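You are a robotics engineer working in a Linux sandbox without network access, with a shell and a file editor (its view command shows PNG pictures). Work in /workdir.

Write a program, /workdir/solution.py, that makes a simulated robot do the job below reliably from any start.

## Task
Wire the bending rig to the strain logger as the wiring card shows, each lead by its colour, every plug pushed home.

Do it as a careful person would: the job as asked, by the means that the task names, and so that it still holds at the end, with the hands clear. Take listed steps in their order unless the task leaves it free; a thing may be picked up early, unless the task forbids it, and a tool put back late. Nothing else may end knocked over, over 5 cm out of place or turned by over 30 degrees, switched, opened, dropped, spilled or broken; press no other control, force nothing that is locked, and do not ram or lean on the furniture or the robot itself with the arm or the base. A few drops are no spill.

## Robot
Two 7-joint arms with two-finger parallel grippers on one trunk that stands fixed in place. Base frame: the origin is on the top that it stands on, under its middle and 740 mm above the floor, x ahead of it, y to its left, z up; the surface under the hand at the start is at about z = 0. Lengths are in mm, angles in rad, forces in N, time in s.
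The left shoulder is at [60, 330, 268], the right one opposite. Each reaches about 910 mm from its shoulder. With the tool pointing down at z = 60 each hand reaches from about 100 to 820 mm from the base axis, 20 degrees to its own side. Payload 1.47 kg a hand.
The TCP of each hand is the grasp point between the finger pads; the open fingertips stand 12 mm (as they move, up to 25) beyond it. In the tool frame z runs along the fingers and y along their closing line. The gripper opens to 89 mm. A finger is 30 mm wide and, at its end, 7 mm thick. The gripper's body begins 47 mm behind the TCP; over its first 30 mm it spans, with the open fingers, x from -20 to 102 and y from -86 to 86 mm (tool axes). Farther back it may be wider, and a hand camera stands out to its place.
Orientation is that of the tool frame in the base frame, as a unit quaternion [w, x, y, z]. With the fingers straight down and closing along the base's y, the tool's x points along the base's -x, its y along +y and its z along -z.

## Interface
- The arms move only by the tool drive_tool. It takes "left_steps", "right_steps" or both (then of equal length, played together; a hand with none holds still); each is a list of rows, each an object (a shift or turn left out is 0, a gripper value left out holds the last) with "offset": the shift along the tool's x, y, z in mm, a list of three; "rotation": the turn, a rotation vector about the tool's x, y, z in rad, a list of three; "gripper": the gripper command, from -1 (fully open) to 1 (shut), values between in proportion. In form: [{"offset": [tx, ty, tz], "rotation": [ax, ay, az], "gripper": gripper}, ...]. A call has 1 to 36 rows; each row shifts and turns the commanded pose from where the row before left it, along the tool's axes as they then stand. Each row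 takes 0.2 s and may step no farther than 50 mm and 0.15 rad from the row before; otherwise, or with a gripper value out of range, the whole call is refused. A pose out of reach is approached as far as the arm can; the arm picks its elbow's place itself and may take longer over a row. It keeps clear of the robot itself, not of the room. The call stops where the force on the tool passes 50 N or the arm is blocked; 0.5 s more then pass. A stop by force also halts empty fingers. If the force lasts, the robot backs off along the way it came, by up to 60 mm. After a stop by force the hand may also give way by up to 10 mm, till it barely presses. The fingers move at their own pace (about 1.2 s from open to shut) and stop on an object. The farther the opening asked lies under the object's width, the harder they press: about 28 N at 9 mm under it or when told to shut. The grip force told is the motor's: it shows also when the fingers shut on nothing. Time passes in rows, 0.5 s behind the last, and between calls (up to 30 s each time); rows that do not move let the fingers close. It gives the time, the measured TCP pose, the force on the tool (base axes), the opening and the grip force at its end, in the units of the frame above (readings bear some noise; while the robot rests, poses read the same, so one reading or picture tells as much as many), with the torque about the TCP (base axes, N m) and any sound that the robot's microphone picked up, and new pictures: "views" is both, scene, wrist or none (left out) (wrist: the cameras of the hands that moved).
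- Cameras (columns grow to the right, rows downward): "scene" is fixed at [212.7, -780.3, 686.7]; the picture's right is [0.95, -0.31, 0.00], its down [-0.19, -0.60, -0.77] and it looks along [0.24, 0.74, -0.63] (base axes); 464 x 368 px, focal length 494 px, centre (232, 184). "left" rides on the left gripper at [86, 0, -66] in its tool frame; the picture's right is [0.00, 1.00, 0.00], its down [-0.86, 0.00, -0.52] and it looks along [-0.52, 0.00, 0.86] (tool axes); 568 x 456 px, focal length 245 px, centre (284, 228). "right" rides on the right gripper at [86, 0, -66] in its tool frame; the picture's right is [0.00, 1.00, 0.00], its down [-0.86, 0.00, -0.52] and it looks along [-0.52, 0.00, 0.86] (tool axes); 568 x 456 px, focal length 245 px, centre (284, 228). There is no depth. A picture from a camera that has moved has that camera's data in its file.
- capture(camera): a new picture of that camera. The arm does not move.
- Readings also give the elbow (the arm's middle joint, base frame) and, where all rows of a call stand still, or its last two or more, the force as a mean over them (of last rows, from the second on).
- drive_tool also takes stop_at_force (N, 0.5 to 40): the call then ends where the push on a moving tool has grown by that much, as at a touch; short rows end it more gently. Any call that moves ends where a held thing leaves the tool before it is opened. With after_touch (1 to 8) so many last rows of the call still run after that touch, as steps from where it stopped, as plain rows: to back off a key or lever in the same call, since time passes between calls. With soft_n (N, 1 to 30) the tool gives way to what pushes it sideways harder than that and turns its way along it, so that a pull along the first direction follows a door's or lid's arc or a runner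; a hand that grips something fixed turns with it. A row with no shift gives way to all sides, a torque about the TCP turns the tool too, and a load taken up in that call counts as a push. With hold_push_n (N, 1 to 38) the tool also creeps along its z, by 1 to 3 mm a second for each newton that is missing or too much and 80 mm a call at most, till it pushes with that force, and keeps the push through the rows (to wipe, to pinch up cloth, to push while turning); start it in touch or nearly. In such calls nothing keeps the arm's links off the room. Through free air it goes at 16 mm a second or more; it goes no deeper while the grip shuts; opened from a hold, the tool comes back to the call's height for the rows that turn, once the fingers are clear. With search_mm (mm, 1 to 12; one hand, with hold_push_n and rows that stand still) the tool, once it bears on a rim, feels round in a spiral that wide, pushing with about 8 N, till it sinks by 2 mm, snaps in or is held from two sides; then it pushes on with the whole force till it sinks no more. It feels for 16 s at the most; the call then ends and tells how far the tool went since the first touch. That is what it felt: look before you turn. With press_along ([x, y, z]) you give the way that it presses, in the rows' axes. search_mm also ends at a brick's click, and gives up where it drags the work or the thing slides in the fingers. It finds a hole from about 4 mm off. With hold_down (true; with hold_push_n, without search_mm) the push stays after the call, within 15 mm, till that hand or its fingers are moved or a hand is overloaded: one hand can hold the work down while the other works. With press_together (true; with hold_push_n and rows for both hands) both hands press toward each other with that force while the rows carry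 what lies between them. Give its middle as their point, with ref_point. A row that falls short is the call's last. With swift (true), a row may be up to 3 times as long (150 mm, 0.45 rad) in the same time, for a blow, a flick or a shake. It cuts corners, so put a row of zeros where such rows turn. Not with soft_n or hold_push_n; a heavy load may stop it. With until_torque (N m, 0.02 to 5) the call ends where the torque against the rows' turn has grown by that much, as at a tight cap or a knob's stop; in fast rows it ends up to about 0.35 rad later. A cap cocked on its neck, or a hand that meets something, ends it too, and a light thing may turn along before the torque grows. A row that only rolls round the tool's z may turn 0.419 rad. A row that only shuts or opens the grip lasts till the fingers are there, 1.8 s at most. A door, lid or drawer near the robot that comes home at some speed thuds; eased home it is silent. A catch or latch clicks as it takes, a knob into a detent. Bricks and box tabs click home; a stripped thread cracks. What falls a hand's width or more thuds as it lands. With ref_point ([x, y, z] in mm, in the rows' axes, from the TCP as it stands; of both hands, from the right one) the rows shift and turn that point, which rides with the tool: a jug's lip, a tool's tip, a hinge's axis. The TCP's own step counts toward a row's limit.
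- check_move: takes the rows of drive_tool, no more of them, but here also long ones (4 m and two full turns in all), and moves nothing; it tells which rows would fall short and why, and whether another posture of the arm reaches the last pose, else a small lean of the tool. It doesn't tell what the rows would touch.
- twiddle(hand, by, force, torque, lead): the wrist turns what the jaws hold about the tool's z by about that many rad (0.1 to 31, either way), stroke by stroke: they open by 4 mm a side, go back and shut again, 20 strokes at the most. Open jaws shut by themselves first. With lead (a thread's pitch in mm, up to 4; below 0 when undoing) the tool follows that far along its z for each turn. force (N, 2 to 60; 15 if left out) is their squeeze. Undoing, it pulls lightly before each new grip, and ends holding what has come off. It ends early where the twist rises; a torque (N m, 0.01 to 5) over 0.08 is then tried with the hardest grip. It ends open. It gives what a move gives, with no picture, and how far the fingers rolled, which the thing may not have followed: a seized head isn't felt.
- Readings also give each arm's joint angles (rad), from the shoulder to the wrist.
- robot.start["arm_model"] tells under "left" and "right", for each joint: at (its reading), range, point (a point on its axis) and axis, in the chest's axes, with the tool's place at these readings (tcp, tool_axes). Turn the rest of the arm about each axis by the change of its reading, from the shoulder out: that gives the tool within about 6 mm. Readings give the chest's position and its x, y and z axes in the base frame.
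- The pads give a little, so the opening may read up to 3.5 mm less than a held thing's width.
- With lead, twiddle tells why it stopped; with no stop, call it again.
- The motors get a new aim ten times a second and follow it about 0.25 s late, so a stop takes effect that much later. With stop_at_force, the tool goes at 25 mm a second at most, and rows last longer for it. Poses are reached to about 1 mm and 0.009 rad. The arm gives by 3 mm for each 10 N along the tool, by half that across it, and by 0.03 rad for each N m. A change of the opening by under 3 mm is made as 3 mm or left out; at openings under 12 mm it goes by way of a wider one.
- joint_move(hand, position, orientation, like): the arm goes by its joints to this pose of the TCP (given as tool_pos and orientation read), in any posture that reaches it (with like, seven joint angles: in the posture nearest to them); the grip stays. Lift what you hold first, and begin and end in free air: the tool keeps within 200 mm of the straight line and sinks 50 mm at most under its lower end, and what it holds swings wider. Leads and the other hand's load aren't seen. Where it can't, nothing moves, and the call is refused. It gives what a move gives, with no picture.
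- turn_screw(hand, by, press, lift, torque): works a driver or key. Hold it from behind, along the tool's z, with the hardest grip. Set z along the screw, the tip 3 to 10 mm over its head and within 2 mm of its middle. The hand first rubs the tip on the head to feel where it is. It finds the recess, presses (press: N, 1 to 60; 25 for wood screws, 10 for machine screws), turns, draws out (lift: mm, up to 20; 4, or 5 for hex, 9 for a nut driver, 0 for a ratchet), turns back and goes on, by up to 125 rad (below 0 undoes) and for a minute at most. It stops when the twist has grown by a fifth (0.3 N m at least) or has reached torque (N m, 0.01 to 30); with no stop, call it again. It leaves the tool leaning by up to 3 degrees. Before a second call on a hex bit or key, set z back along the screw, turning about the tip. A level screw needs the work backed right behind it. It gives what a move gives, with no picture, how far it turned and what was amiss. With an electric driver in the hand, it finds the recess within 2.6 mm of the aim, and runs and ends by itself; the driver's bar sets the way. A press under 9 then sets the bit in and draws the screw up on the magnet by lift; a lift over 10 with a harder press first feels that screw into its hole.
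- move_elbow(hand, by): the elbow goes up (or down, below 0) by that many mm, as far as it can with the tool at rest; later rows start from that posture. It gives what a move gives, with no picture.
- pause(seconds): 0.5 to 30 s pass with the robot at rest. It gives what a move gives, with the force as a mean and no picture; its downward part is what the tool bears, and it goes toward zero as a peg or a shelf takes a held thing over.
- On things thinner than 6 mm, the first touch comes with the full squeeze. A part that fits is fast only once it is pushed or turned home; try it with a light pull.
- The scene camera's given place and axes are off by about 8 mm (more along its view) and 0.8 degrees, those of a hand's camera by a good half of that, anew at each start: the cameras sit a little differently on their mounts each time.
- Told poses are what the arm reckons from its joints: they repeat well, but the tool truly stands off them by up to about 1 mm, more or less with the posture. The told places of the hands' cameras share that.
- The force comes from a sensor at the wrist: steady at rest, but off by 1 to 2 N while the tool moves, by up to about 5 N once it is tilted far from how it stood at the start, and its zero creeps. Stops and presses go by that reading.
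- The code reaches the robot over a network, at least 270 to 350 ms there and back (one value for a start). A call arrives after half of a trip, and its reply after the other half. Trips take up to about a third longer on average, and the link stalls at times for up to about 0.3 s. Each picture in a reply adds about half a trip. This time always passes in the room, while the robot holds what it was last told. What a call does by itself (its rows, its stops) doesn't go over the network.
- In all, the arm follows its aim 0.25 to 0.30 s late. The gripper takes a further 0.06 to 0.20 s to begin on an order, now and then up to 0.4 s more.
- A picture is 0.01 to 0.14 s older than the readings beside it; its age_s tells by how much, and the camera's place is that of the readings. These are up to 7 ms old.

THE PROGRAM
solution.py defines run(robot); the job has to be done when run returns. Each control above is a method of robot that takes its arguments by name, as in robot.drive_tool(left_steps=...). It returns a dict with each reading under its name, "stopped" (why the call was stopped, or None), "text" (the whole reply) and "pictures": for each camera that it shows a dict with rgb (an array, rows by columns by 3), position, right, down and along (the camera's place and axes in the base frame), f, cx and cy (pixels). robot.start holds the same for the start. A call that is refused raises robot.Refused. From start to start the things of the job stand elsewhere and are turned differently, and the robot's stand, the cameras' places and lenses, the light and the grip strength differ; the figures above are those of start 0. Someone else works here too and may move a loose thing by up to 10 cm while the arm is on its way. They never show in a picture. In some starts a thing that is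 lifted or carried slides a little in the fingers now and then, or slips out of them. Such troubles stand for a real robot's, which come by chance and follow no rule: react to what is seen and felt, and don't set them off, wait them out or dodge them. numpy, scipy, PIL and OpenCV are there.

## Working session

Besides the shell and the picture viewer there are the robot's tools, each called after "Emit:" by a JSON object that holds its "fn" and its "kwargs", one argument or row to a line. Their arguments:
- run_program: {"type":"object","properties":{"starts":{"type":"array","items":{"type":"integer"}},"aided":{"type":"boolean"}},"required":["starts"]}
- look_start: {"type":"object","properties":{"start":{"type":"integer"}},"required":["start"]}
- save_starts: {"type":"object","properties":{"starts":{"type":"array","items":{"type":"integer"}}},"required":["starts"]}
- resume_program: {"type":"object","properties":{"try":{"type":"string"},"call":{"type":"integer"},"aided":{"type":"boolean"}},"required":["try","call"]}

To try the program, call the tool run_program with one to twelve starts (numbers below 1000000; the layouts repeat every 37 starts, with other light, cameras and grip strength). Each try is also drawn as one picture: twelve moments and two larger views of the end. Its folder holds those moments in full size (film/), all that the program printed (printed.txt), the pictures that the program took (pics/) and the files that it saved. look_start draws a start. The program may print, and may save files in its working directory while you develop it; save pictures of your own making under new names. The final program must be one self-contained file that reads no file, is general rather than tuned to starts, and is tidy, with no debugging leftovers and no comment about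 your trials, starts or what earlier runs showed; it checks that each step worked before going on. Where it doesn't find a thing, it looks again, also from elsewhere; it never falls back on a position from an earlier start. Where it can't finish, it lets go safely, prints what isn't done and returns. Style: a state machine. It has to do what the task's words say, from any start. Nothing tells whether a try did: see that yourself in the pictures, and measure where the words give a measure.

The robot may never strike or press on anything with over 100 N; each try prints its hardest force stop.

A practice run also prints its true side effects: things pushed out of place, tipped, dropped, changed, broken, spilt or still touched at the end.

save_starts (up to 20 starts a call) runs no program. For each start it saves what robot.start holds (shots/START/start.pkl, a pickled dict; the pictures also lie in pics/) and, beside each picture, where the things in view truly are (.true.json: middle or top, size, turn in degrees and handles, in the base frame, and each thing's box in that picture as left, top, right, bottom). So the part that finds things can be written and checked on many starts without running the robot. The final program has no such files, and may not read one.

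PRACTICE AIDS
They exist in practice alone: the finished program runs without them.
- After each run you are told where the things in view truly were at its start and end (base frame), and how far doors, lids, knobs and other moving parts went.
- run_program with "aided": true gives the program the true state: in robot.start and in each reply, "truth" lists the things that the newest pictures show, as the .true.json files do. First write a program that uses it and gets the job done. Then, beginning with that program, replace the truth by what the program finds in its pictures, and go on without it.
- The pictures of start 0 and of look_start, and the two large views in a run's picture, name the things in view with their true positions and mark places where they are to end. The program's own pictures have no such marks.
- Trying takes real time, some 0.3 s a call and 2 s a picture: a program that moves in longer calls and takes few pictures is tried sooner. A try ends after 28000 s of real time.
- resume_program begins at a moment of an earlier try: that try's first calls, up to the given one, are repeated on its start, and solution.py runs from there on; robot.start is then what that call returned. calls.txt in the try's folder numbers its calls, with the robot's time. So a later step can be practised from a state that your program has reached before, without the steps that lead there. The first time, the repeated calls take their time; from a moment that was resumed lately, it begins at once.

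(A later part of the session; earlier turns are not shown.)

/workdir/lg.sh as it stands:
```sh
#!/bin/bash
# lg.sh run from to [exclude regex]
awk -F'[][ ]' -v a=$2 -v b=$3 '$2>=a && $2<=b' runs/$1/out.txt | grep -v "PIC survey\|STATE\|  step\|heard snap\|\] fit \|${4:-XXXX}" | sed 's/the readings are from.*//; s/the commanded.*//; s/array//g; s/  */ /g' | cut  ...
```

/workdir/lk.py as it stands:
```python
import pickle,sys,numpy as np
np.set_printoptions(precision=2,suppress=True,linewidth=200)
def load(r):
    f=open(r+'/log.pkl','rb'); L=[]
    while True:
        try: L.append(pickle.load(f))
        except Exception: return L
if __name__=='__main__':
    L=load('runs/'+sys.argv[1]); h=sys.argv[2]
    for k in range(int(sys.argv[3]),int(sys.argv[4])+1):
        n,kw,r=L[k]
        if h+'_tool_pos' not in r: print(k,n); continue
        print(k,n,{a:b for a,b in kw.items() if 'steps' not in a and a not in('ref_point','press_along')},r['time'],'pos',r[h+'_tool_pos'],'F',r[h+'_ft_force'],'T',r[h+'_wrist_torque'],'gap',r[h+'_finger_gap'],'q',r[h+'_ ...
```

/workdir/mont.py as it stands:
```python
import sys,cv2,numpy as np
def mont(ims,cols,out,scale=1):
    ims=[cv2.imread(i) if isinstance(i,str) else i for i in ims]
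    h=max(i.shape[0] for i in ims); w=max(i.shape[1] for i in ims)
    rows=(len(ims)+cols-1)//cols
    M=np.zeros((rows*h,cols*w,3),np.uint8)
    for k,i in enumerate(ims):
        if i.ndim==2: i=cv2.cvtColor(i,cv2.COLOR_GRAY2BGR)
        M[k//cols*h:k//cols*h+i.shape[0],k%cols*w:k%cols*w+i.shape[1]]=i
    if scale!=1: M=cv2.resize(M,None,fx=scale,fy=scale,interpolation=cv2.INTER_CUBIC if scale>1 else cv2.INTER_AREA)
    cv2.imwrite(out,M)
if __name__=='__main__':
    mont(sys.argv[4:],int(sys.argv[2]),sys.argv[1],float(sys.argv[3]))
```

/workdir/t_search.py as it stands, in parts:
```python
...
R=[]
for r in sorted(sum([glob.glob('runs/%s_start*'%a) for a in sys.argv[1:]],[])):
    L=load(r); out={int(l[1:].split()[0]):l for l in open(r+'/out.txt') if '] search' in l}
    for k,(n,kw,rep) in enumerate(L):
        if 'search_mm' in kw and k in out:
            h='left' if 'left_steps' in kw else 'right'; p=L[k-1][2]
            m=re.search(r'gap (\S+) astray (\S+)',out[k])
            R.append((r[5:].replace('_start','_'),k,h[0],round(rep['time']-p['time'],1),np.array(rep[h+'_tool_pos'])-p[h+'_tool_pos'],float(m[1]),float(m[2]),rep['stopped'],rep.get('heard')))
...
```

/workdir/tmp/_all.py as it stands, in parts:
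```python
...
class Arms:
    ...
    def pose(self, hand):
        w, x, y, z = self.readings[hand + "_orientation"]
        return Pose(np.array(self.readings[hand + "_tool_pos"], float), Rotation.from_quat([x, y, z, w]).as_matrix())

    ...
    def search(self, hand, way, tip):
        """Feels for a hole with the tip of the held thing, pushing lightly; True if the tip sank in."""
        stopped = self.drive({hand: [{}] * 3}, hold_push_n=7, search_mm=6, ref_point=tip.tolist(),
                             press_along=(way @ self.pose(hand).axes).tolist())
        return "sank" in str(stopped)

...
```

```bash
cd /workdir && python3 - <<'E'
from lk import *
L=load('runs/026_start23')
for k in (734,747): print(L[k][2]['text'][:700].split('left_tool_pos')[0]); print([x for x in L[k][2] if 'left' not in x and 'right' not in x])
E
sed -i "s/^    else: print('   went'.*/    else: print(np.histogram([x[3] for x in X],np.arange(2,18))[0]); [print('     ',*x[:7]) for x in X if x[6]>1.6 or x[5]>7]/" t_search.py; python3 t_search.py 020 026
```

```text
time: 1500.2

['stopped', 'text', 'time', 'chest position', 'chest axes', 'truth', 'pictures']
time: 1529.9

['stopped', 'text', 'time', 'chest position', 'chest axes', 'stops so far', 'truth', 'pictures']
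226 stopped in row # (H hand): it sank and bears again, or is held from two sides; the commanded pose is now the measured one
   time [ 3.1   7.    8.35 10.1  16.5 ] gap [-1.29  3.25  4.26  5.03 11.4 ] astray [0.05 0.4  0.62 0.84 1.1  5.12]
[ 0 20  6  9 21 44 27 36 27 27  3  2  2  1  1]
      020_10 277 l 4.0 [17.9  2.5 -1.4] 1.52 2.23
      020_11 217 l 4.0 [19.  -1.2 -2.9] 0.2 2.98
      020_7 302 r 12.2 [ 7.2 -1.2  5.8] 11.4 5.12
      020_9 137 r 14.7 [20.2 -2.2 -2.1] -1.29 1.82
      026_15 264 l 9.5 [17.9  2.3 -0.8] 0.92 1.61
      026_23 285 l 10.2 [13.8  1.9  2.4] 4.16 2.6
7 None
   time [10.1  12.95 18.   18.1  18.1 ] gap [-7.97 -0.55  3.4   3.97  4.54] astray [0.68 1.15 1.63 2.43 3.43 3.91]
      020_14 440 l 12.8 [22.5  3.   0.2] -2.09 3.11 [] snap
      020_6 431 l 13.1 [28.1  4.1 -4.1] -7.97 3.91 [] snap
      026_0 121 l 18.1 [14.6 -0.3 -1.7] 4.54 1.75 [] None
      026_12 304 r 18.0 [16.2 -2.5 -1. ] 3.71 1.13 [] None
      026_15 277 r 10.1 [18.9 -1.7 -0.5] 0.98 1.63 [] None
      026_15 360 l 18.1 [15.9  2.5  0.5] 3.4 1.17 [] None
      026_15 485 l 18.1 [14.7  2.5  0.1] 4.23 0.68 [] None
1 stopped in row # (H hand): the force on the tool passed its limit at # N (the readings are from after the stop); the commanded pose is now the measured one
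   time [11.1 11.1 11.1 11.1 11.1] gap [2.65 2.65 2.65 2.65 2.65] astray [7.86 7.86 7.86 7.86 7.86 7.86]
      026_23 747 r 11.1 [17.  -6.1 -6. ] 2.65 7.86 ['259 N'] None
```

```bash
cd /workdir; cat parts/dev_ins.py parts/dev_ins2.py; cat mkexp.py; ls runs | tr '\n' ' '
```

```text
def run(robot):
    arms=Arms(robot); arms.call('pause',seconds=.5)
    h,pl,sock,hold=CASES[min(CASES,key=lambda p:np.linalg.norm(arms.pose(CASES[p][0]).pos-p))]
    I=Instrument('logger',np.array(pl)); end=End('',I,sock,h); seat=end.seat()
    g=Grasp(end,'barrel',h,None,26,0,Plug(np.array(hold),np.array([-np.cos(GRIP_LEAN),0,np.sin(GRIP_LEAN)])))
    A=np.column_stack([I.inward,leftward(I.yaw),UP])
    def at(d): return g.pose_for(seat.along(BARREL_END-PIN_TIP+d),seat.yaw)
    def tip(): return (arms.pose(h).to_base(g.plug.along(PIN_TIP))-I.socket(sock))@A
    def rot(): return Rotation.from_matrix(arms.pose(h).axes@at(0).axes.T).as_rotvec()@A*57.3
    arms.move({h:[at(-14).at_height(100),at(-8)]},12); arms.call('pause',seconds=.5)
    f0=arms.force(h); t0=np.array(arms.readings[h+'_wrist_torque']); cmd=np.zeros(3)
    st=arms.drive({h:[{}]*3},hold_push_n=10,search_mm=6,press_along=(I.inward@arms.pose(h).axes).tolist(),ref_point=g.plug.along(PIN_TIP).tolist())
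    trace('search',tip(),arms.force(h)-f0,[v for k,v in arms.readings.items() if 'first touch' in k],[k for k in arms.readings if 'touch' in k or 'mean' in k],arms.heard)
    def step(v,tag=''):
        cmd[:]+=v
        st=arms.drive({h:[{'offset':((A@v)@arms.pose(h).axes/2).tolist()}]*2+[{}]})
        f=(arms.force(h)-f0); t=np.array(arms.readings[h+'_wrist_torque'])-t0
        t=t*1000-np.cross(arms.pose(h).axes@g.plug.along(PIN_TIP-5),f)
        trace(tag,'cmd',cmd,'tip',tip(),'rot',rot(),'F',f@A,'T',(t@A).round(),arms.heard)
        return f@A
    f=np.zeros(3)
    for k in range(30):
        f=step(np.array([3.,*np.clip(f[1:]*.2,-1,1)+[0,.8]]))
        if arms.heard or f[0]<-38 or tip()[0]>18: break
    r=robot.capture(camera=h)
    trace([ (t['name'],t['centre'],t.get('yaw')) for t in r['truth'] if 'lead' not in t['name'] and ('plug' not in t['name'] or t['centre'][2]>30)], arms.pose(h).to_base(g.plug.centre))
def run(robot):
    arms=Arms(robot); arms.call('pause',seconds=.5)
    h,pl,sock,hold=CASES[min(CASES,key=lambda p:np.linalg.norm(arms.pose(CASES[p][0]).pos-p))]
    I=Instrument('logger',np.array(pl)); end=End('',I,sock,h); seat=end.seat()
    g=Grasp(end,'barrel',h,None,26,0,Plug(np.array(hold),np.array([-np.cos(GRIP_LEAN),0,np.sin(GRIP_LEAN)])))
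    A=np.column_stack([I.inward,leftward(I.yaw),UP])
    def at(d): return g.pose_for(seat.along(BARREL_END-PIN_TIP+d),seat.yaw)
    def tip(): return (arms.pose(h).to_base(g.plug.along(PIN_TIP))-I.socket(sock))@A
    def rot(): return Rotation.from_matrix(arms.pose(h).axes@at(0).axes.T).as_rotvec()@A*57.3
    arms.move({h:[at(-14).at_height(100),at(-5)]},12); arms.call('pause',seconds=.5)
    f0=arms.force(h)
    for F in (10,14,18,22,26,30):
        st=arms.drive({h:[{}]*3},hold_push_n=F,search_mm=6 if F==10 else 1,press_along=(I.inward@arms.pose(h).axes).tolist(),ref_point=g.plug.along(PIN_TIP).tolist())
        trace('search',F,tip(),'rot',rot(),arms.force(h)-f0,[v for k,v in arms.readings.items() if 'first touch' in k],arms.heard,st[28:70])
        if arms.heard: break
    r=robot.capture(camera=h)
    trace([ (t['name'],t['centre'],t.get('yaw')) for t in r['truth'] if 'lead' not in t['name'] and ('plug' not in t['name'] or 50>t['centre'][2]>30)], arms.pose(h).to_base(g.plug.centre))
import sys
src=''.join(open('parts/'+f).read() for f in ('10_geometry.py','20_view.py','30_plugs.py','45_bench.py','50_arms.py'))
open('solution.py','w').write(src+'\nMODE=%r\n'%sys.argv[2]+open(sys.argv[1]).read()+open('parts/dev_rec.py').read())
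003_start6 004_start0 005_start0 005_start37 006_start0 007_start0 008_start0 008_start111 008_start37 008_start74 009_start0 009_start111 009_start37 009_start74 010_start1 010_start12 010_start13 010_start16 010_start19 010_start2 010_start24 010_start26 010_start3 010_start5 010_start6 010_start7 011_start0 012_start0 012_start1 012_start12 012_start5 013_start1 014_start5 015_start12 016_start5 017_start5 018_start12 019_start0 019_start1 019_start12 019_start2 019_start3 019_start4 019_start5 019_start6 019_start7 019_start8 020_start10 020_start11 020_start13 020_start14 020_start2 020_start3 020_start4 020_start6 020_start7 020_start9 021_start3 022_start3 023_start3 024_start3 025_start13 026_start0 026_start1 026_start12 026_start13 026_start15 026_start16 026_start23 026_start3 026_start5 026_start8 
```

```bash
cd /workdir && cat > t_search2.py <<'E'
from lk import *
import glob,re,collections
R=[]
for r in sorted(sum([glob.glob('runs/%s_start*'%a) for a in sys.argv[1:]],[])):
    L=load(r); out={int(l[1:].split()[0]):l for l in open(r+'/out.txt') if '] search' in l}
    for k,(n,kw,rep) in enumerate(L):
        if 'search_mm' in kw and k in out:
            h='left' if 'left_steps' in kw else 'right'; p=L[k-1][2]
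            m=re.search(r'gap (\S+) astray (\S+)',out[k]); ft=[(a,v) for a,v in rep.items() if 'first touch' in a]
            from scipy.spatial.transform import Rotation as Ro
            def pose(q):
                w,x,y,z=q[h+'_orientation']; return np.array(q[h+'_tool_pos']),Ro.from_quat([x,y,z,w]).as_matrix()
            (p0,A0),(p1,A1)=pose(p),pose(rep); way=A0@kw['press_along']; B=np.column_stack([way,np.cross([0,0,1],way),[0,0,1]])
            d=((p1+A1@kw['ref_point'])-(p0+A0@kw['ref_point']))@B; rot=Ro.from_matrix(A1@A0.T).as_rotvec()@B*57.3
            R.append((r[5:].replace('_start','_'),k,h[0],round(rep['time']-p['time'],1),d,rot,float(m[1]),ft[0][1] if ft else None,rep.get('heard') or ''))
            if ft: name=ft[0][0]
print(name)
np.set_printoptions(precision=1)
R.sort(key=lambda x:x[3])
for x in R[::5]: print(*x)
for h in 'lr':
    D=np.array([x[4] for x in R if x[2]==h]); print(h,np.median(D,0),np.percentile(abs(D-np.median(D,0)),68,axis=0))
E
python3 t_search2.py 020 026
```

```text
the left tool went since the first touch
026_23 180 l 3.1 [12.7  0.1  0.6] [ 0.   0.1 -0.1] 6.43 [5.5, 0.2, 0.7] 
020_4 473 l 3.5 [14.1 -0.2  0. ] [0.  0.5 0. ] 6.0 [6.8, 0.4, 0.7] 
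026_15 503 r 3.6 [14.2  0.8  0.4] [-0.1  0.2  0.2] 5.22 [6.9, -0.3, 1.0] 
026_8 407 l 3.8 [13.5  0.4  1.3] [ 0.1  0.4 -0.2] 5.89 [7.2, 0.0, 1.4] 
020_10 277 l 4.0 [17.9 -0.  -1.7] [0.3 0.4 0. ] 1.52 [5.1, 0.5, -0.2] 
020_9 345 l 4.9 [13.9 -0.9 -0.2] [-0.   0.8  0. ] 5.33 [6.1, -0.8, 0.7] 
026_8 134 l 5.7 [12.8 -0.4  0.8] [ 0.2  0.5 -0.1] 6.14 [6.6, 0.0, 0.8] 
020_9 126 l 6.0 [16.5 -0.1 -0.4] [-0.4  0.8 -0.6] 3.1 [5.2, -0.3, 0.4] 
026_13 294 l 6.3 [13.2 -0.4 -0.6] [-0.2  0.7 -0.8] 5.1 [4.8, 0.7, 0.5] 
020_6 596 l 6.7 [15.6 -0.7 -1.9] [ 0.2  0.8 -0.1] 3.0 [5.5, 0.7, 0.2] 
020_9 243 r 6.8 [14.2  0.1 -0.5] [0.2 1.  0.6] 4.45 [5.0, -0.9, 0.7] 
026_13 194 l 6.9 [15.2 -0.4 -0.1] [ 0.   0.8 -0.7] 4.29 [4.7, 0.4, 0.5] 
026_8 198 l 7.0 [16.2  1.1  0.2] [0.7 0.1 0.8] 3.54 [5.2, -0.7, 0.0] 
020_4 323 l 7.2 [15.7 -0.4  0. ] [ 0.   0.9 -0.5] 3.65 [4.9, 0.2, 0.5] 
020_3 468 l 7.3 [17.2  0.5 -0. ] [0.  0.7 0.3] 2.49 [6.3, 0.1, 0.5] 
020_7 475 l 7.4 [17.3 -0.1 -1.1] [0.2 0.6 0.1] 1.49 [6.9, 0.1, -0.1] 
026_23 569 l 7.5 [13.3 -0.2 -0. ] [-0.2  0.7 -0.8] 5.25 [4.1, 0.7, 0.4] 
020_7 290 l 7.7 [16.2  0.1 -0.6] [ 0.3  1.1 -0.3] 3.06 [2.9, 0.3, 0.6] 
026_0 669 l 7.8 [13.6  0.4  0.8] [0.6 0.3 0.7] 5.94 [7.1, -0.5, 0.6] 
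026_12 172 l 7.9 [14.8 -1.  -0.2] [ 0.3  1.3 -0.2] 4.72 [5.5, 0.2, 0.6] 
020_4 436 r 8.0 [15.6  0.6 -0.6] [-0.1  1.3  0. ] 3.73 [5.9, 0.2, 0.9] 
026_16 325 l 8.1 [17.6  0.5 -0.3] [0.1 0.9 0. ] 1.03 [4.4, -0.7, 0.5] snap
020_2 254 r 8.3 [17.7 -0.3 -0.2] [-0.1  0.2 -0.1] 0.64 [4.5, 0.5, 0.1] snap
026_3 523 r 8.5 [14.6 -0.8 -0.7] [-0.3  1.1  0. ] 5.13 [5.2, -1.0, 0.5] 
020_14 352 l 8.7 [14.  -0.1 -0.8] [0.6 0.6 0.3] 4.48 [5.3, 0.1, 0.3] 
026_16 200 r 8.9 [16.4 -0.6 -0.3] [-0.7  0.1 -0.3] 2.6 [6.2, -0.4, -0.1] 
020_7 574 r 9.0 [18.1 -0.4 -0.8] [-0.   0.2  0.3] 0.67 [5.2, -0.6, 0.0] snap
026_0 223 l 9.2 [15.4 -0.  -0.6] [-0.5  0.3 -0.9] 3.82 [5.1, 0.8, 0.2] 
026_12 242 l 9.4 [13.7  0.1 -0.9] [ 0.4  0.9 -0.1] 5.1 [4.8, 0.1, 0.5] 
026_15 345 r 9.5 [13.1  1.2 -0.9] [0.3 0.8 0.8] 5.68 [4.7, -0.8, 0.3] 
026_16 432 r 9.6 [14.9 -0.6 -0.5] [-0.   0.2  0.2] 4.67 [4.6, -0.8, -0.1] 
026_8 231 r 9.8 [16.1  0.3  0.2] [-0.3  0.2 -0.6] 3.25 [6.1, 0.8, 0.1] 
026_0 609 l 9.9 [14.3  0.  -0.4] [0.4 0.3 0.5] 5.5 [4.9, -0.4, 0.0] 
026_1 405 r 10.0 [15.3 -0.5 -0.3] [-0.3  0.3 -0.5] 3.4 [6.1, 0.1, -0.1] 
026_15 436 l 10.1 [14.9 -0.7 -0.7] [0.6 0.7 1. ] 4.79 [4.4, -0.7, 0.3] 
026_5 805 r 10.2 [18.2 -0.  -1.2] [-0.1  0.3  0.2] 0.7 [4.9, -0.3, 0.0] snap
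020_10 140 r 10.5 [19.2  0.5  0.1] [-0.1  0.6 -0. ] -0.18 [5.9, -0.1, 0.3] snap
026_8 242 l 10.5 [15.9  0.1 -0.3] [-0.1  0.4 -0.6] 2.34 [7.1, 0.4, 0.2] 
026_3 304 l 10.7 [14.3 -0.4 -1. ] [0.7 0.8 0.7] 4.71 [4.5, -0.8, 0.3] 
026_23 432 r 11.1 [16.4  0.3  0.5] [-0.5  0.5 -0.8] 2.75 [5.8, 0.7, 0.2] 
026_1 275 r 11.2 [14.2 -1.1  0.2] [0.1 1.2 0.6] 5.23 [4.9, -0.8, 0.8] 
026_16 143 l 11.4 [13.   0.3  0.1] [0.6 0.9 0.6] 5.1 [5.3, -1.4, 0.5] 
026_1 240 l 11.5 [15.5 -0.6 -0.4] [ 0.1  0.8 -0.5] 3.26 [5.4, -0.2, 0.5] 
026_13 794 r 11.8 [15.3 -0.6 -0.4] [0.3 0.8 0.9] 4.97 [4.8, -1.0, 0.6] 
020_9 230 l 12.3 [14.3 -0.7  0.1] [0.5 1.5 0.6] 5.24 [5.1, -1.1, 0.9] 
026_5 729 r 13.5 [20.5  0.6 -0.7] [-0.2  0.8  0.2] -0.83 [6.5, -0.2, 0.3] snap
026_12 304 r 18.0 [16.2 -0.4 -1.4] [-0.4  0.7 -0. ] 3.71 [5.3, -0.3, -0.6] 
l [14.8 -0.1 -0.4] [1.3 0.6 0.6]
r [14.7  0.  -0.3] [1.5 0.6 0.7]
```

```bash
cd /workdir && for f in runs/019*/out.txt runs/020*/out.txt runs/026*13/out.txt; do grep -H -B3 -A2 "passed its limit" $f | sed 's/(the readings.*//; s/runs.//; s/.out.txt//; s/stopped in row//; s/the force on the tool passed its//' | cut -c1-140; done
```

```text
019_start3-[398 781] PIC held blue left track True [-0.1  0.   0. ] hold [-7.2  0.  20.7] seen [-7.   0.3 21.4] 1.97 0.55 gap 13.7 TRUE [-6.
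019_start3-[398 781] fit blue 6.33
019_start3-[400 791] heard snap
019_start3:[400 791] STOP  3 (left hand):  limit at 64 N 
019_start3-[400 791] search False [20.5 -0.1 -3.6] [ 1.8  0.  -7.2]
019_start3-[400 791] INSERTED blue left True [ 1.8  0.  -7.2]
019_start4-[157 275] STATE PICK
019_start4-[159 282] PIC close white left [(array([0.7, 1.1]), -1, 70)]
019_start4-[161 288] down white left barrel cost 1.42 touched True off [ 0.8 -0.7  3.2] [-0.1 -0.1  1.3] z 7.0
019_start4:[163 292] STOP  2 (left hand):  limit at 50 N 
019_start4-[163 292] gap 14.8 [-0.8 -0.5  2. ] 30.7
019_start4-[164 292] PIC close white right [(array([1.7, 0.6]), 0, 80)]
--
019_start4-[170 313] PIC held white left track True [0.  0.2 0. ] hold [-7.1  0.  24.3] seen [-6.5 -0.7 23.8] 4.31 0.56 gap 14.0 TRUE [-6.8 
019_start4-[170 313] fit white 6.19
019_start4-[172 320] search True [ 6.6 -0.9 -3.3] [ 1.5  0.4 -0.4]
019_start4:[173 321] STOP  3 (left hand):  limit at 50 N 
019_start4-[173 321]   step -1.07 [-6.1 -4.1 -0.5]
019_start4-[174 322] INSERTED white left False [-2.6 -1.6 -0.6]
--
019_start4-[219 408] gap 3.2 [-0.3 -0.8  0.1] 26.4
019_start4-[219 408] shift by [-125.6  -33.6    0. ] from [421.6   5.2  26.4]
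019_start4-[225 422] STATE SURVEY
019_start4:[226 424] STOP  8 (left hand):  limit at 62 N 
019_start4-[226 424] STATE SURVEY
019_start4-[228 426] PIC survey
--
019_start4-[434 805] choose blue right ('right', 26, 3.21) 158.75
019_start4-[436 805] shift options blue right [('ends', 'right', 2.17), ('cord', 'right', 2.28)]
019_start4-[436 805] STATE SHIFT
019_start4:[437 814] STOP  24 (right hand):  limit at 56 N 
019_start4-[437 814] STATE SURVEY
019_start4-[439 820] PIC survey
--
019_start4-[451 834] choose blue right ('right', 26, 3.31) 159.2
019_start4-[453 834] shift options blue right [('ends', 'right', 1.84), ('cord', 'right', 2.28)]
019_start4-[453 834] STATE SHIFT
019_start4:[454 843] STOP  24 (right hand):  limit at 60 N 
019_start4-[454 843] STATE SURVEY
019_start4-[456 850] PIC survey
--
019_start4-[468 864] choose blue right ('right', 26, 3.04) 159.11
019_start4-[470 864] shift options blue right [('ends', 'right', 1.94), ('cord', 'right', 2.28)]
019_start4-[470 864] STATE SHIFT
019_start4:[471 873] STOP  24 (right hand):  limit at 68 N 
019_start4-[471 873] STATE SURVEY
019_start4-[473 879] PIC survey
--
019_start4-[485 893] choose blue right ('right', 26, 3.21) 159.25
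019_start4-[487 893] shift options blue right [('ends', 'right', 2.37), ('cord', 'right', 2.46)]
019_start4-[487 893] STATE SHIFT
019_start4:[488 903] STOP  26 (right hand):  limit at 63 N 
019_start4-[488 903] STATE SURVEY
019_start4-[490 909] PIC survey
--
019_start4-[502 923] choose blue right ('right', 23, 3.21) 158.76
019_start4-[504 923] shift options blue right [('ends', 'right', 2.07), ('cord', 'right', 2.28)]
019_start4-[504 923] STATE SHIFT
019_start4:[505 932] STOP  23 (right hand):  limit at 54 N 
019_start4-[505 932] STATE SURVEY
019_start4-[507 939] PIC survey
--
019_start4-[532 979] choose blue left ('left', 26, 0.0) 178.88
019_start4-[533 979] choose blue right ('right', 23, 1.1) 167.22
019_start4-[533 979] STATE PICK
019_start4:[534 984] STOP  8 (right hand):  limit at 59 N 
019_start4-[534 984] STATE SURVEY
019_start4-[536 988] PIC survey
--
019_start4-[541 994] choose blue left ('left', 26, 0.0) 178.64
019_start4-[542 994] choose blue right ('right', 23, 0.73) 167.38
019_start4-[542 994] STATE PICK
019_start4:[543 998] STOP  8 (right hand):  limit at 50 N 
019_start4-[543 998] STATE SURVEY
019_start4-[545 1002] PIC survey
--
019_start4-[550 1008] choose blue left ('left', 26, 0.0) 178.92
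019_start4-[551 1008] choose blue right ('right', 26, 0.92) 167.43
019_start4-[551 1008] STATE PICK
019_start4:[552 1012] STOP  8 (right hand):  limit at 54 N 
019_start4-[552 1012] STATE SURVEY
019_start4-[554 1017] PIC survey
--
019_start4-[559 1022] choose blue left ('left', 26, 0.0) 178.66
019_start4-[560 1022] choose blue right ('right', 26, 1.41) 167.29
019_start4-[560 1022] STATE PICK
019_start4:[561 1027] STOP  8 (right hand):  limit at 54 N 
019_start4-[561 1027] STATE SURVEY
019_start4-[563 1031] PIC survey
--
019_start4-[568 1037] choose blue left ('left', 26, 0.0) 178.91
019_start4-[569 1037] choose blue right ('right', 23, 1.06) 167.24
019_start4-[569 1037] STATE PICK
019_start4:[570 1042] STOP  8 (right hand):  limit at 56 N 
019_start4-[570 1042] STATE SURVEY
019_start4-[572 1046] PIC survey
--
019_start4-[577 1051] choose blue left ('left', 26, 0.0) 178.8
019_start4-[578 1051] choose blue right ('right', 23, 0.83) 167.45
019_start4-[578 1051] STATE PICK
019_start4:[579 1056] STOP  8 (right hand):  limit at 50 N 
019_start4-[579 1056] STATE SURVEY
019_start4-[581 1060] PIC survey
--
019_start4-[586 1065] choose blue left ('left', 26, 0.0) 178.86
019_start4-[587 1065] choose blue right ('right', 26, 1.34) 167.22
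019_start4-[587 1065] STATE PICK
019_start4:[588 1070] STOP  8 (right hand):  limit at 50 N 
019_start4-[588 1070] STATE SURVEY
019_start4-[590 1075] PIC survey
--
019_start4-[595 1080] choose blue left ('left', 26, 0.0) 178.68
019_start4-[596 1080] choose blue right ('right', 26, 1.38) 167.22
019_start4-[596 1080] STATE PICK
019_start4:[597 1085] STOP  8 (right hand):  limit at 56 N 
019_start4-[597 1085] STATE SURVEY
019_start4-[599 1090] PIC survey
--
019_start4-[604 1095] choose blue left ('left', 26, 0.0) 178.74
019_start4-[605 1095] choose blue right ('right', 23, 0.83) 167.12
019_start4-[605 1095] STATE PICK
019_start4:[606 1100] STOP  8 (right hand):  limit at 50 N 
019_start4-[606 1100] STATE SURVEY
019_start4-[608 1104] PIC survey
--
019_start4-[613 1109] choose blue left ('left', 26, 0.0) 178.82
019_start4-[614 1109] choose blue right ('right', 23, 1.19) 167.29
019_start4-[614 1109] STATE PICK
019_start4:[615 1114] STOP  8 (right hand):  limit at 67 N 
019_start4-[615 1114] STATE SURVEY
019_start4-[617 1119] PIC survey
--
019_start4-[622 1124] choose blue left ('left', 26, 0.0) 178.74
019_start4-[623 1124] choose blue right ('right', 23, 0.2) 167.22
019_start4-[623 1124] STATE PICK
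019_start4:[624 1129] STOP  8 (right hand):  limit at 52 N 
019_start4-[624 1129] STATE SURVEY
019_start4-[626 1133] PIC survey
--
019_start4-[631 1138] choose blue left ('left', 26, 0.0) 178.88
019_start4-[632 1138] choose blue right ('right', 26, 1.12) 167.64
019_start4-[632 1138] STATE PICK
019_start4:[633 1143] STOP  8 (right hand):  limit at 53 N 
019_start4-[633 1143] STATE SURVEY
019_start4-[635 1148] PIC survey
019_start6-[256 503] STOP  1 (left hand): the held thing left the tool; the commanded pose is now the measured one
019_start6-[256 503] gap 14.0 [ 2.1 -0.8  0.8] 29.6
019_start6-[257 503] PIC close blue right [(array([-0.5,  0.5]), 1, 83)]
019_start6:[259 506] STOP  6 (left hand):  limit at 50 N 
019_start6-[259 506] down blue right barrel cost 0.5 touched True off [ 0.1  0.5 50.7] [0.2 0.3 0.1] z 7.0
019_start6-[263 513] STATE SURVEY
019_start8-[142 249] PIC held white right track True [ 0.2 -0.1  0. ] hold [-7.5 -0.  20.8] seen [-6.9 -0.2 20.8] 4.63 0.52 gap 13.6 TRUE [-
019_start8-[142 249] fit white 2.68
019_start8-[144 259] heard snap
019_start8:[144 259] STOP  3 (right hand):  limit at 62 N 
019_start8-[144 259] search False [12.5  2.7 -4.4] [ 0.2 -0.3 -5. ]
019_start8-[144 259] INSERTED white right True [ 0.2 -0.3 -5. ]
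020_start3-[177 366]   step 3.2 [-19.4  -1.1  -0.9]
020_start3-[178 368] heard snap
020_start3-[178 368]   step 6.12 [-14.8   0.6 -10.4]
020_start3:[179 369] STOP  2 (left hand):  limit at 50 N 
020_start3-[179 369] INSERTED yellow left True [-0.1 -0.3 -1.4]
020_start3-[181 372] STATE CARRY
020_start4-[323 652] search True gap 3.65 astray 0.75 [-1.1 -0.4 -0.1]
020_start4-[324 653]   step 0.1 [-5.4 -0.4 -0.7]
020_start4-[325 655]   step 0.9 [-9.1 -0.  -0.8]
020_start4:[326 656] STOP  3 (left hand):  limit at 50 N 
020_start4-[326 656]   step 2.6 [-11.2   2.    0.2]
020_start4-[327 657] INSERTED blue left False [-16.2   2.    6.3]
026_start13-[656 1320] choose orange right ('right', 23, 2.09) 145.86
026_start13-[657 1320] choose orange left ('left', 26, 0.0) 143.04
026_start13-[657 1320] STATE PICK
026_start13:[658 1326] STOP  12 (right hand):  limit at 57 N 
026_start13:[658 1326] INTERRUPTED  12 (right hand):  limit at 57 N 
026_start13-[658 1326] STATE RECOVER
026_start13-[661 1336] HOOKED right [ 559.  -254.   163.3] [-4.3  0.6  3. ]
```

```bash
cd /workdir && W=170 ./lg.sh 026_start13 625 690 'seen [^o]'; python3 lk.py 026_start13 right 652 662 q | cut -c1-220
```

```text
[625 1264] elbow left [-89.1, 531.0, 428.9]
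[626 1266] elbow left [-102.1, 353.2, 517.0]
[631 1270] seen orange [(262, 353, 71, 86), (119, -136, -96, 87)]
[631 1270] lead orange covers []
[632 1270] choose orange right ('right', 26, 6.8) 241.96
[635 1270] shift options orange right [('ends', 'r', 'r', 7.2, 8.5), ('cord', 'r', 'r', 8.1, 10.4), ('ends', 'l', 'l', 1.3, 4.7)]
[637 1278] PIC close orange left [(([ 0.7, -0.5]), -1, 86)]
[639 1286] down orange left ends cost 1.01 touched True off [ 0.2 -0.2 0.7] [ 0. -0.3 1. ]
[641 1290] gap 30.1 [-0.5 0.2 4.2] 36.1
[642 1291] shift by [ 3.6 33.8 0. ] from [263. 352.2 36.1] lift 14.0
[649 1314] elbow left [223.2, 539.9, 402.0]
[650 1316] elbow left [88.0, 447.0, 540.1]
[655 1320] seen orange [(267, 387, 71, 86), (628, -228, -94, 64)]
[655 1320] lead orange covers []
[656 1320] choose orange right ('right', 23, 2.09) 145.86
[657 1320] choose orange left ('left', 26, 0.0) 143.04
[658 1326] STOP stopped in row 12 (right hand): the force on the tool passed its limit at 57 N (
[658 1326] INTERRUPTED stopped in row 12 (right hand): the force on the tool passed its limit at 57 N (
[661 1336] HOOKED right [ 559. -254. 163.3] [-4.3 0.6 3. ]
[664 1341] HOOKED right [ 548.5 -253.5 163.4] [-6.6 -0.6 5.1]
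[674 1363] seen orange [(266, 387, 70, 86), (120, -116, -94, 75)]
[674 1363] lead orange covers []
[675 1363] choose orange right ('right', 26, 6.08) 240.69
[678 1363] shift options orange right [('ends', 'r', 'r', 3.6, 4.7), ('cord', 'r', 'r', 2.7, 3.9), ('ends', 'l', 'l', 1.3, 3.7)]
[680 1370] PIC close orange left [(([ 0.5, -0.2]), 0, 87)]
[682 1377] down orange left ends cost 1.05 touched True off [-0.1 0. 0.7] [-0.1 -0.8 1.1]
[684 1380] gap 30.1 [-0.2 0.9 2.9] 36.2
[685 1381] shift by [23.5 -5. 0. ] from [266.8 387. 36.2] lift 14.0
652 capture
653 drive_tool {} 1320.5 pos [320.1, -379.9, 249.8] F [-0.8, 0.3, -1.0] T [-0.03, -0.11, -0.02] gap 20.9 q [0.429, -0.867, -0.583, 2.566, -0.265, 1.361, -1.489] 
654 capture
655 capture
656 check_move
657 check_move
658 drive_tool {} 1326.2 pos [559.1, -254.4, 149.3] F [-5.6, 0.5, 2.2] T [-0.13, -0.33, 0.02] gap 23.2 q [0.749, 0.236, -0.627, 2.044, 0.168, 0.895, -1.485] stopped in row 12 (right hand): the force on the tool passed it
659 drive_tool {'stop_at_force': 4.0} 1330.8 pos [558.3, -254.5, 149.3] F [-4.7, 0.2, 0.7] T [-0.11, -0.28, 0.0] gap 23.6 q [0.747, 0.236, -0.627, 2.042, 0.166, 0.901, -1.485] 
660 drive_tool {'stop_at_force': 4.0} 1334.2 pos [558.3, -254.5, 149.3] F [-4.8, 0.2, 0.7] T [-0.12, -0.29, 0.0] gap 23.6 q [0.747, 0.236, -0.627, 2.042, 0.166, 0.901, -1.485] 
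661 drive_tool {'stop_at_force': 4.0} 1336.1 pos [559.0, -254.0, 163.3] F [-4.3, 0.6, 3.0] T [-0.1, -0.57, 0.02] gap 23.6 q [0.749, 0.206, -0.627, 2.033, 0.143, 0.923, -1.468] stopped in row 5 (right hand): the force on 
662 drive_tool {'stop_at_force': 9.0} 1337.9 pos [549.2, -253.1, 157.9] F [-5.0, 0.3, 1.2] T [-0.08, -0.52, -0.02] gap 23.6 q [0.761, 0.173, -0.623, 2.087, 0.117, 0.885, -1.442] stopped in row 5 (right hand): the force o
```

```bash
cd /workdir && grep -n "white left\|left the tool\|judge\|seat white" runs/026_start5/out.txt | grep -v "choose\|shift opt" | cut -c1-190
```

```text
140:[184 345] PIC close white left [(array([-0.8,  1.2]), 0, 59)]
141:[186 353] down white left ends cost 1.0 touched True off [1.2 0.2 0.9] [0.3 0.2 1.1]
422:[542 1089] PIC close white left [(array([ 0.7, -1.7]), -1, 76), (array([ -1.3, -45.7]), 12, 45)]
423:[544 1096] down white left barrel cost 5.46 touched True off [ 0.6 -1.2  0.9] [-0.2 -0.5  0.6]
429:[554 1112] tilt white left 0.0 [ 0. -5.  5.]
432:[557 1124] PIC held white left track True [0.6 0.1 0. ] hold [-11.7   0.   22.4] seen [-11.9  -0.3  22.4] 3.64 0.56 gap 13.7 TRUE [-11.1  -0.2  22. ] 90
441:[566 1154] INSERTED white left False [-6.4 -1.6 -1.9]
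451:[576 1177] PIC press white left 3.25
464:[591 1203] PRESSED white left False 38.8
467:[595 1209] PIC press white left 3.0
477:[606 1229] PRESSED white left True 25.91
497:[630 1268] STOP stopped in row 2 (right hand): the held thing left the tool; the commanded pose is now the measured one
657:[823 1685]   seat white True 2.75 0.58
658:[827 1690] judge white left 2 [np.float64(2.249999999999946), np.float64(2.249999999999946)]
667:[832 1700]   seat white True -0.25 0.75
670:[834 1704] PIC press white left 2.5
682:[848 1729] PRESSED white left False 37.31
685:[852 1735] PIC press white left 3.25
698:[867 1761] PRESSED white left False 38.9
701:[871 1767] PIC press white left 3.5
714:[886 1793] PRESSED white left False 37.5
717:[890 1798] PIC press white left 3.25
730:[905 1825] PRESSED white left False 38.81
740:[911 1834]   seat white False 3.75 0.69
741:[916 1841] judge white left 2 [np.float64(3.7500000000000027), np.float64(3.7499999999999916)]
750:[921 1851]   seat white True 0.5 0.75
```

```bash
cd /workdir && sed -n '415,480p' runs/026_start5/out.txt | grep -v STATE | cut -c1-150; python3 pv.py 026_start5 542 557 576 595 823 916; cat pv.py
```

```text
[538 1082] seen blue [(277, 245, 82, 81), (286, -277, -98, 78)]
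[538 1082] seen white [(318, 44, 94, 76), (358, -469, -110, 80)]
[538 1082] lead white covers []
[539 1082] choose white left ('left', 26, 8.81) 131.1
[540 1082] choose white right ('right', 26, 0.0) 185.75
[542 1089] PIC close white left [(array([ 0.7, -1.7]), -1, 76), (array([ -1.3, -45.7]), 12, 45)]
[544 1096] down white left barrel cost 5.46 touched True off [ 0.6 -1.2  0.9] [-0.2 -0.5  0.6]
[546 1099] gap 13.7 [0.  0.2 1. ] 28.6
[548 1100] PIC close white right [(array([1.7, 0. ]), -1, 81)]
[550 1108] down white right barrel cost 0.0 touched True off [-0.1  0.4 -0.9] [ 0.5 -0.4  1.1]
[552 1111] gap 13.7 [ 0.7 -0.4  0.2] 26.9
[554 1112] tilt white left 0.0 [ 0. -5.  5.]
[555 1112] tilt white right 5.0 [ 5. 10. 15.]
[557 1124] PIC held white left track True [0.6 0.1 0. ] hold [-11.7   0.   22.4] seen [-11.9  -0.3  22.4] 3.64 0.56 gap 13.7 TRUE [-11.1  -0.2  22. ] 
[557 1124] fit white False 11.49
[559 1143] search True gap 4.83 astray 0.54 [-1.3  0.1 -0.3]
[560 1145]   step -0.0 [-3.7 -0.1 -0.3]
[561 1146]   step 0.2 [-10.2   1.3   2.6]
[562 1148]   step 0.3 [-13.1   0.3   2.2]
[563 1149]   step 0.9 [-16.4   0.4   0.5]
[564 1151]   step 1.5 [-20.    0.1   2.1]
[565 1152]   step 2.0 [-22.8  -0.5   0.5]
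[566 1154] INSERTED white left False [-6.4 -1.6 -1.9]
[570 1159] PIC held white right track True [0.7 0.4 0. ] hold [-7.5  0.  20.5] seen [-6.9  0.  20.5] 3.91 0.53 gap 13.7 TRUE [-7.1 -0.6 20.5] 90
[570 1159] fit white False 1.78
[572 1171] heard snap
[572 1171] search True gap 0.68 astray 0.6 [ 1.4 -0.2 -0.8]
[572 1171] INSERTED white right True [ 1.4 -0.2 -0.8]
[576 1177] PIC press white left 3.25
[579 1185] boot gap 8.0 [ 0.4  0.1 -0.7]
[580 1186]   step 0.1 [-3.7  0.3 -0.5]
[581 1188]   step 0.2 [-8.9  0.9  0.5]
[582 1189]   step 0.3 [-11.8  -0.5  -0.1]
[583 1191]   step 0.4 [-17.3   0.2   1.6]
[584 1192]   step 0.5 [-19.9   0.2   1. ]
[585 1194]   step 1.9 [-22.7  -0.6  -0.5]
[586 1195]   step 3.3 [-24.4  -0.9  -1.4]
[587 1197]   step 3.39 [-27.8  -0.5   0.4]
[588 1198]   step 4.39 [-31.2  -1.4   0.1]
[589 1200]   step 4.79 [-34.1  -0.1  -0.4]
[590 1201]   step 4.89 [-38.8  -0.3   0.1]
[591 1203] PRESSED white left False 38.8
[595 1209] PIC press white left 3.0
[598 1217] boot gap 8.0 [-0.1 -0.3 -0.7]
[599 1218]   step 0.0 [-4.   0.1 -0.7]
[600 1220]   step 0.1 [-9.8  0.7  1.6]
[601 1222]   step 0.2 [-11.9  -0.4   0.5]
[602 1223]   step 0.4 [-16.4   0.2   0.8]
[603 1225]   step 0.5 [-20.2   0.3   0.8]
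[604 1226]   step 1.7 [-22.5  -0.5   0.1]
[605 1228] heard snap
[605 1228]   step 1.9 [-25.9  -0.6   0.5]
[606 1229] PRESSED white left True 25.91
[610 1236] PIC survey
# pv.py run k1 k2 ... : montage of the pictures taken at these calls
from dset import *
from mont import mont
r='runs/'+sys.argv[1]; ks=[int(a) for a in sys.argv[2:]]; L=log(r); ims=[]
for k in ks:
    for c,p in (L[k][2].get('pictures') or {}).items():
        f=sorted(glob.glob(r+'/pics/*_%s.png'%c),key=lambda s:int(s.split('/')[-1].split('_')[0]))[p['idx']]
        im=(255*(cv2.imread(f)/255)**.75).astype(np.uint8); cv2.putText(im,'%d %s'%(k,c),(4,16),0,.6,(0,255,255),2); ims.append(im)
mont(ims,3 if len(ims)!=4 else 2,'tmp/m.png',.9)
```

View /workdir/tmp/m.png

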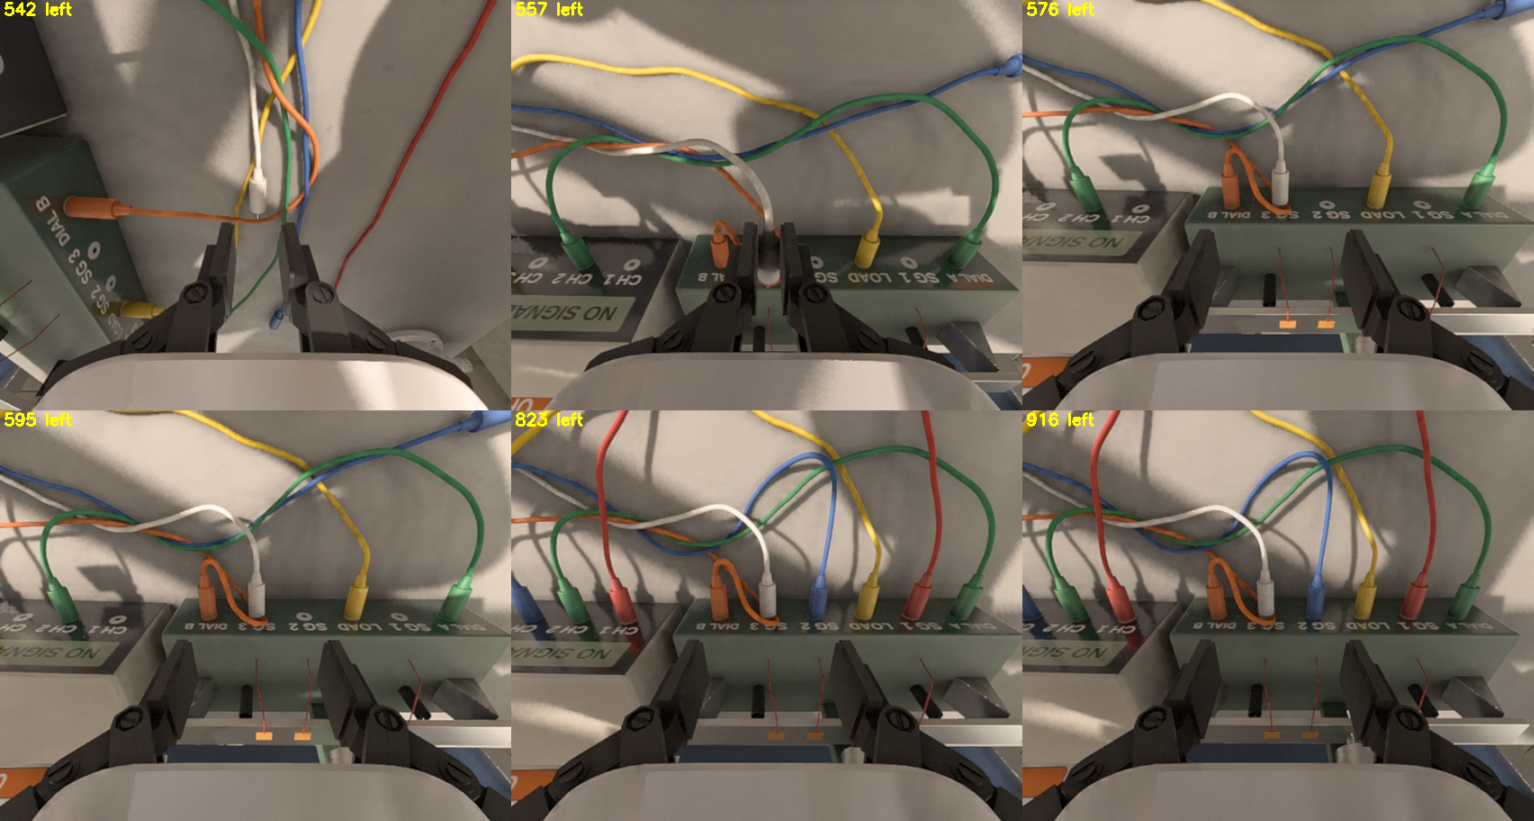

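```bash
cd /workdir && cat > sh2.py <<'E'
# compact story of a run: shifts and picks with plug places before/after
import sys,re
seen={}; pend=None
def show(c): return re.sub(r', \d+\)',')',seen.get(c,'')).replace(' ','')
for l in open('runs/'+sys.argv[1]+'/out.txt'):
    if not l.startswith('['): continue
    k=l[1:].split()[0]; t=l.split('] ',1)[1].strip(); t=re.sub(' +',' ',t)
    m=re.match(r'seen (\w+) (.*)',t)
    if m: seen[m[1]]=m[2]
    if t.startswith('lead '):
        if pend: print('->',show(pend)); pend=None
        lead=t.split()[1]
    if t.startswith('shift options'): tgt=t.split()[2:4]
    if t.startswith('down'): d=t.split()
    if t.startswith('shift by'):
        v=[round(float(x)) for x in re.search(r'\[(.*?)\]',t)[1].split()[:2]]
        print(k,lead[0].upper(),'sh',tgt[0],tgt[1][0],'via',d[3],d[2][0],d[5],v,show(tgt[0]),end=' '); pend=tgt[0]
    if t.startswith('down') and d[3]=='barrel': print(k,'PICK',d[1],d[2][0],d[5],show(d[1]))
    if re.match('CAUGHT|HOOKED|SNAG|LOST|INTERR|STATE PUT|draw clear',t): print(' !!',k,t[:80],end=' ' if pend else '\n')
E
python3 sh2.py 026_start5
```

```text
64 PICK orange l 0.0 [(355,345,83),(265,-172,-100)]
70 PICK orange r 0.0 [(355,345,83),(265,-172,-100)]
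121 G sh green l via ends l 1.0 [24, 0] [(326,233,70),(337,-278,-89)] -> [(351,234,70),(337,-278,-89)]
139 PICK green l 0.0 [(351,234,70),(337,-278,-89)]
145 PICK green r 0.0 [(351,234,70),(337,-278,-89)]
189 Y sh white l via ends l 1.0 [9, -84] [(353,171,95),(413,-352,-84)] -> [(361,93,95),(424,-433,-85)]
211 Y sh yellow l via ends l 1.0 [-36, 26] [(399,134,73),(260,-372,-106)] -> [(364,163,77),(264,-354,-106)]
233 Y sh white l via ends r 1.0 [-29, -33] [(334,94,98),(421,-428,-83)] -> [(332,61,101),(390,-462,-83)]
258 Y sh white l via ends r 1.0 [-22, -10] [(332,61,101),(390,-462,-83)] -> [(331,56,100),(367,-471,-85)]
276 PICK yellow r 0.0 [(365,163,81),(264,-355,-107)]
282 PICK yellow l 0.0 [(365,163,81),(264,-355,-107)]
342 W sh white l via ends r 1.0 [33, -7] [(322,56,92),(369,-470,-85)] -> [(318,44,92),(401,-480,-85)]
365 W sh white l via ends r 1.0 [24, 5] [(318,44,92),(401,-480,-85)] -> [(319,45,95),(425,-474,-84)]
388 W sh white l via ends r 1.0 [-24, 0] [(319,45,95),(425,-474,-84)] -> [(318,45,95),(403,-476,-91)]
411 W sh white l via ends r 1.0 [-24, 0] [(318,45,95),(403,-476,-91)] -> [(318,44,94),(379,-476,-94)]
434 W sh white l via ends r 1.0 [-24, 5] [(318,44,94),(379,-476,-94)] -> [(318,43,94),(355,-475,-103)]
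457 W sh white l via ends r 1.0 [24, 0] [(318,43,94),(355,-475,-103)] -> [(319,43,93),(380,-476,-101)]
480 W sh white l via ends r 1.0 [-24, 0] [(319,43,93),(380,-476,-101)] -> [(318,44,94),(357,-475,-102)]
503 W sh white l via ends r 1.0 [-24, 5] [(318,44,94),(357,-475,-102)] -> [(318,44,94),(334,-473,-107)]
526 W sh white l via ends r 1.0 [24, 5] [(318,44,94),(334,-473,-107)] -> [(318,44,94),(358,-469,-110)]
544 PICK white l 5.46 [(318,44,94),(358,-469,-110)]
550 PICK white r 0.0 [(318,44,94),(358,-469,-110)]
650 B sh blue r via ends l 1.05 [-19, -14] [(297,254,107),(295,-233,-110)] -> [(280,242,118),(295,-233,-111)]
673 B sh blue r via ends l 1.0 [19, 14] [(280,242,118),(295,-233,-111)] -> [(300,256,116),(296,-233,-110)]
696 B sh blue r via ends l 1.0 [-16, -18] [(300,256,116),(296,-233,-110)] -> [(284,241,123),(296,-233,-111)]
714 PICK blue r 2.61 [(284,241,123),(296,-233,-111)]
720 PICK blue l 0.0 [(284,241,123),(296,-233,-111)]
772 R sh red r via ends r 1.73 [92, -20] [(219,215,86),(181,-310,-94)] -> [(217,191,89),(274,-329,-91)]
790 PICK red r 0.0 [(217,191,89),(274,-329,-91)]
796 PICK red l 0.0 [(217,191,89),(274,-329,-91)]
```

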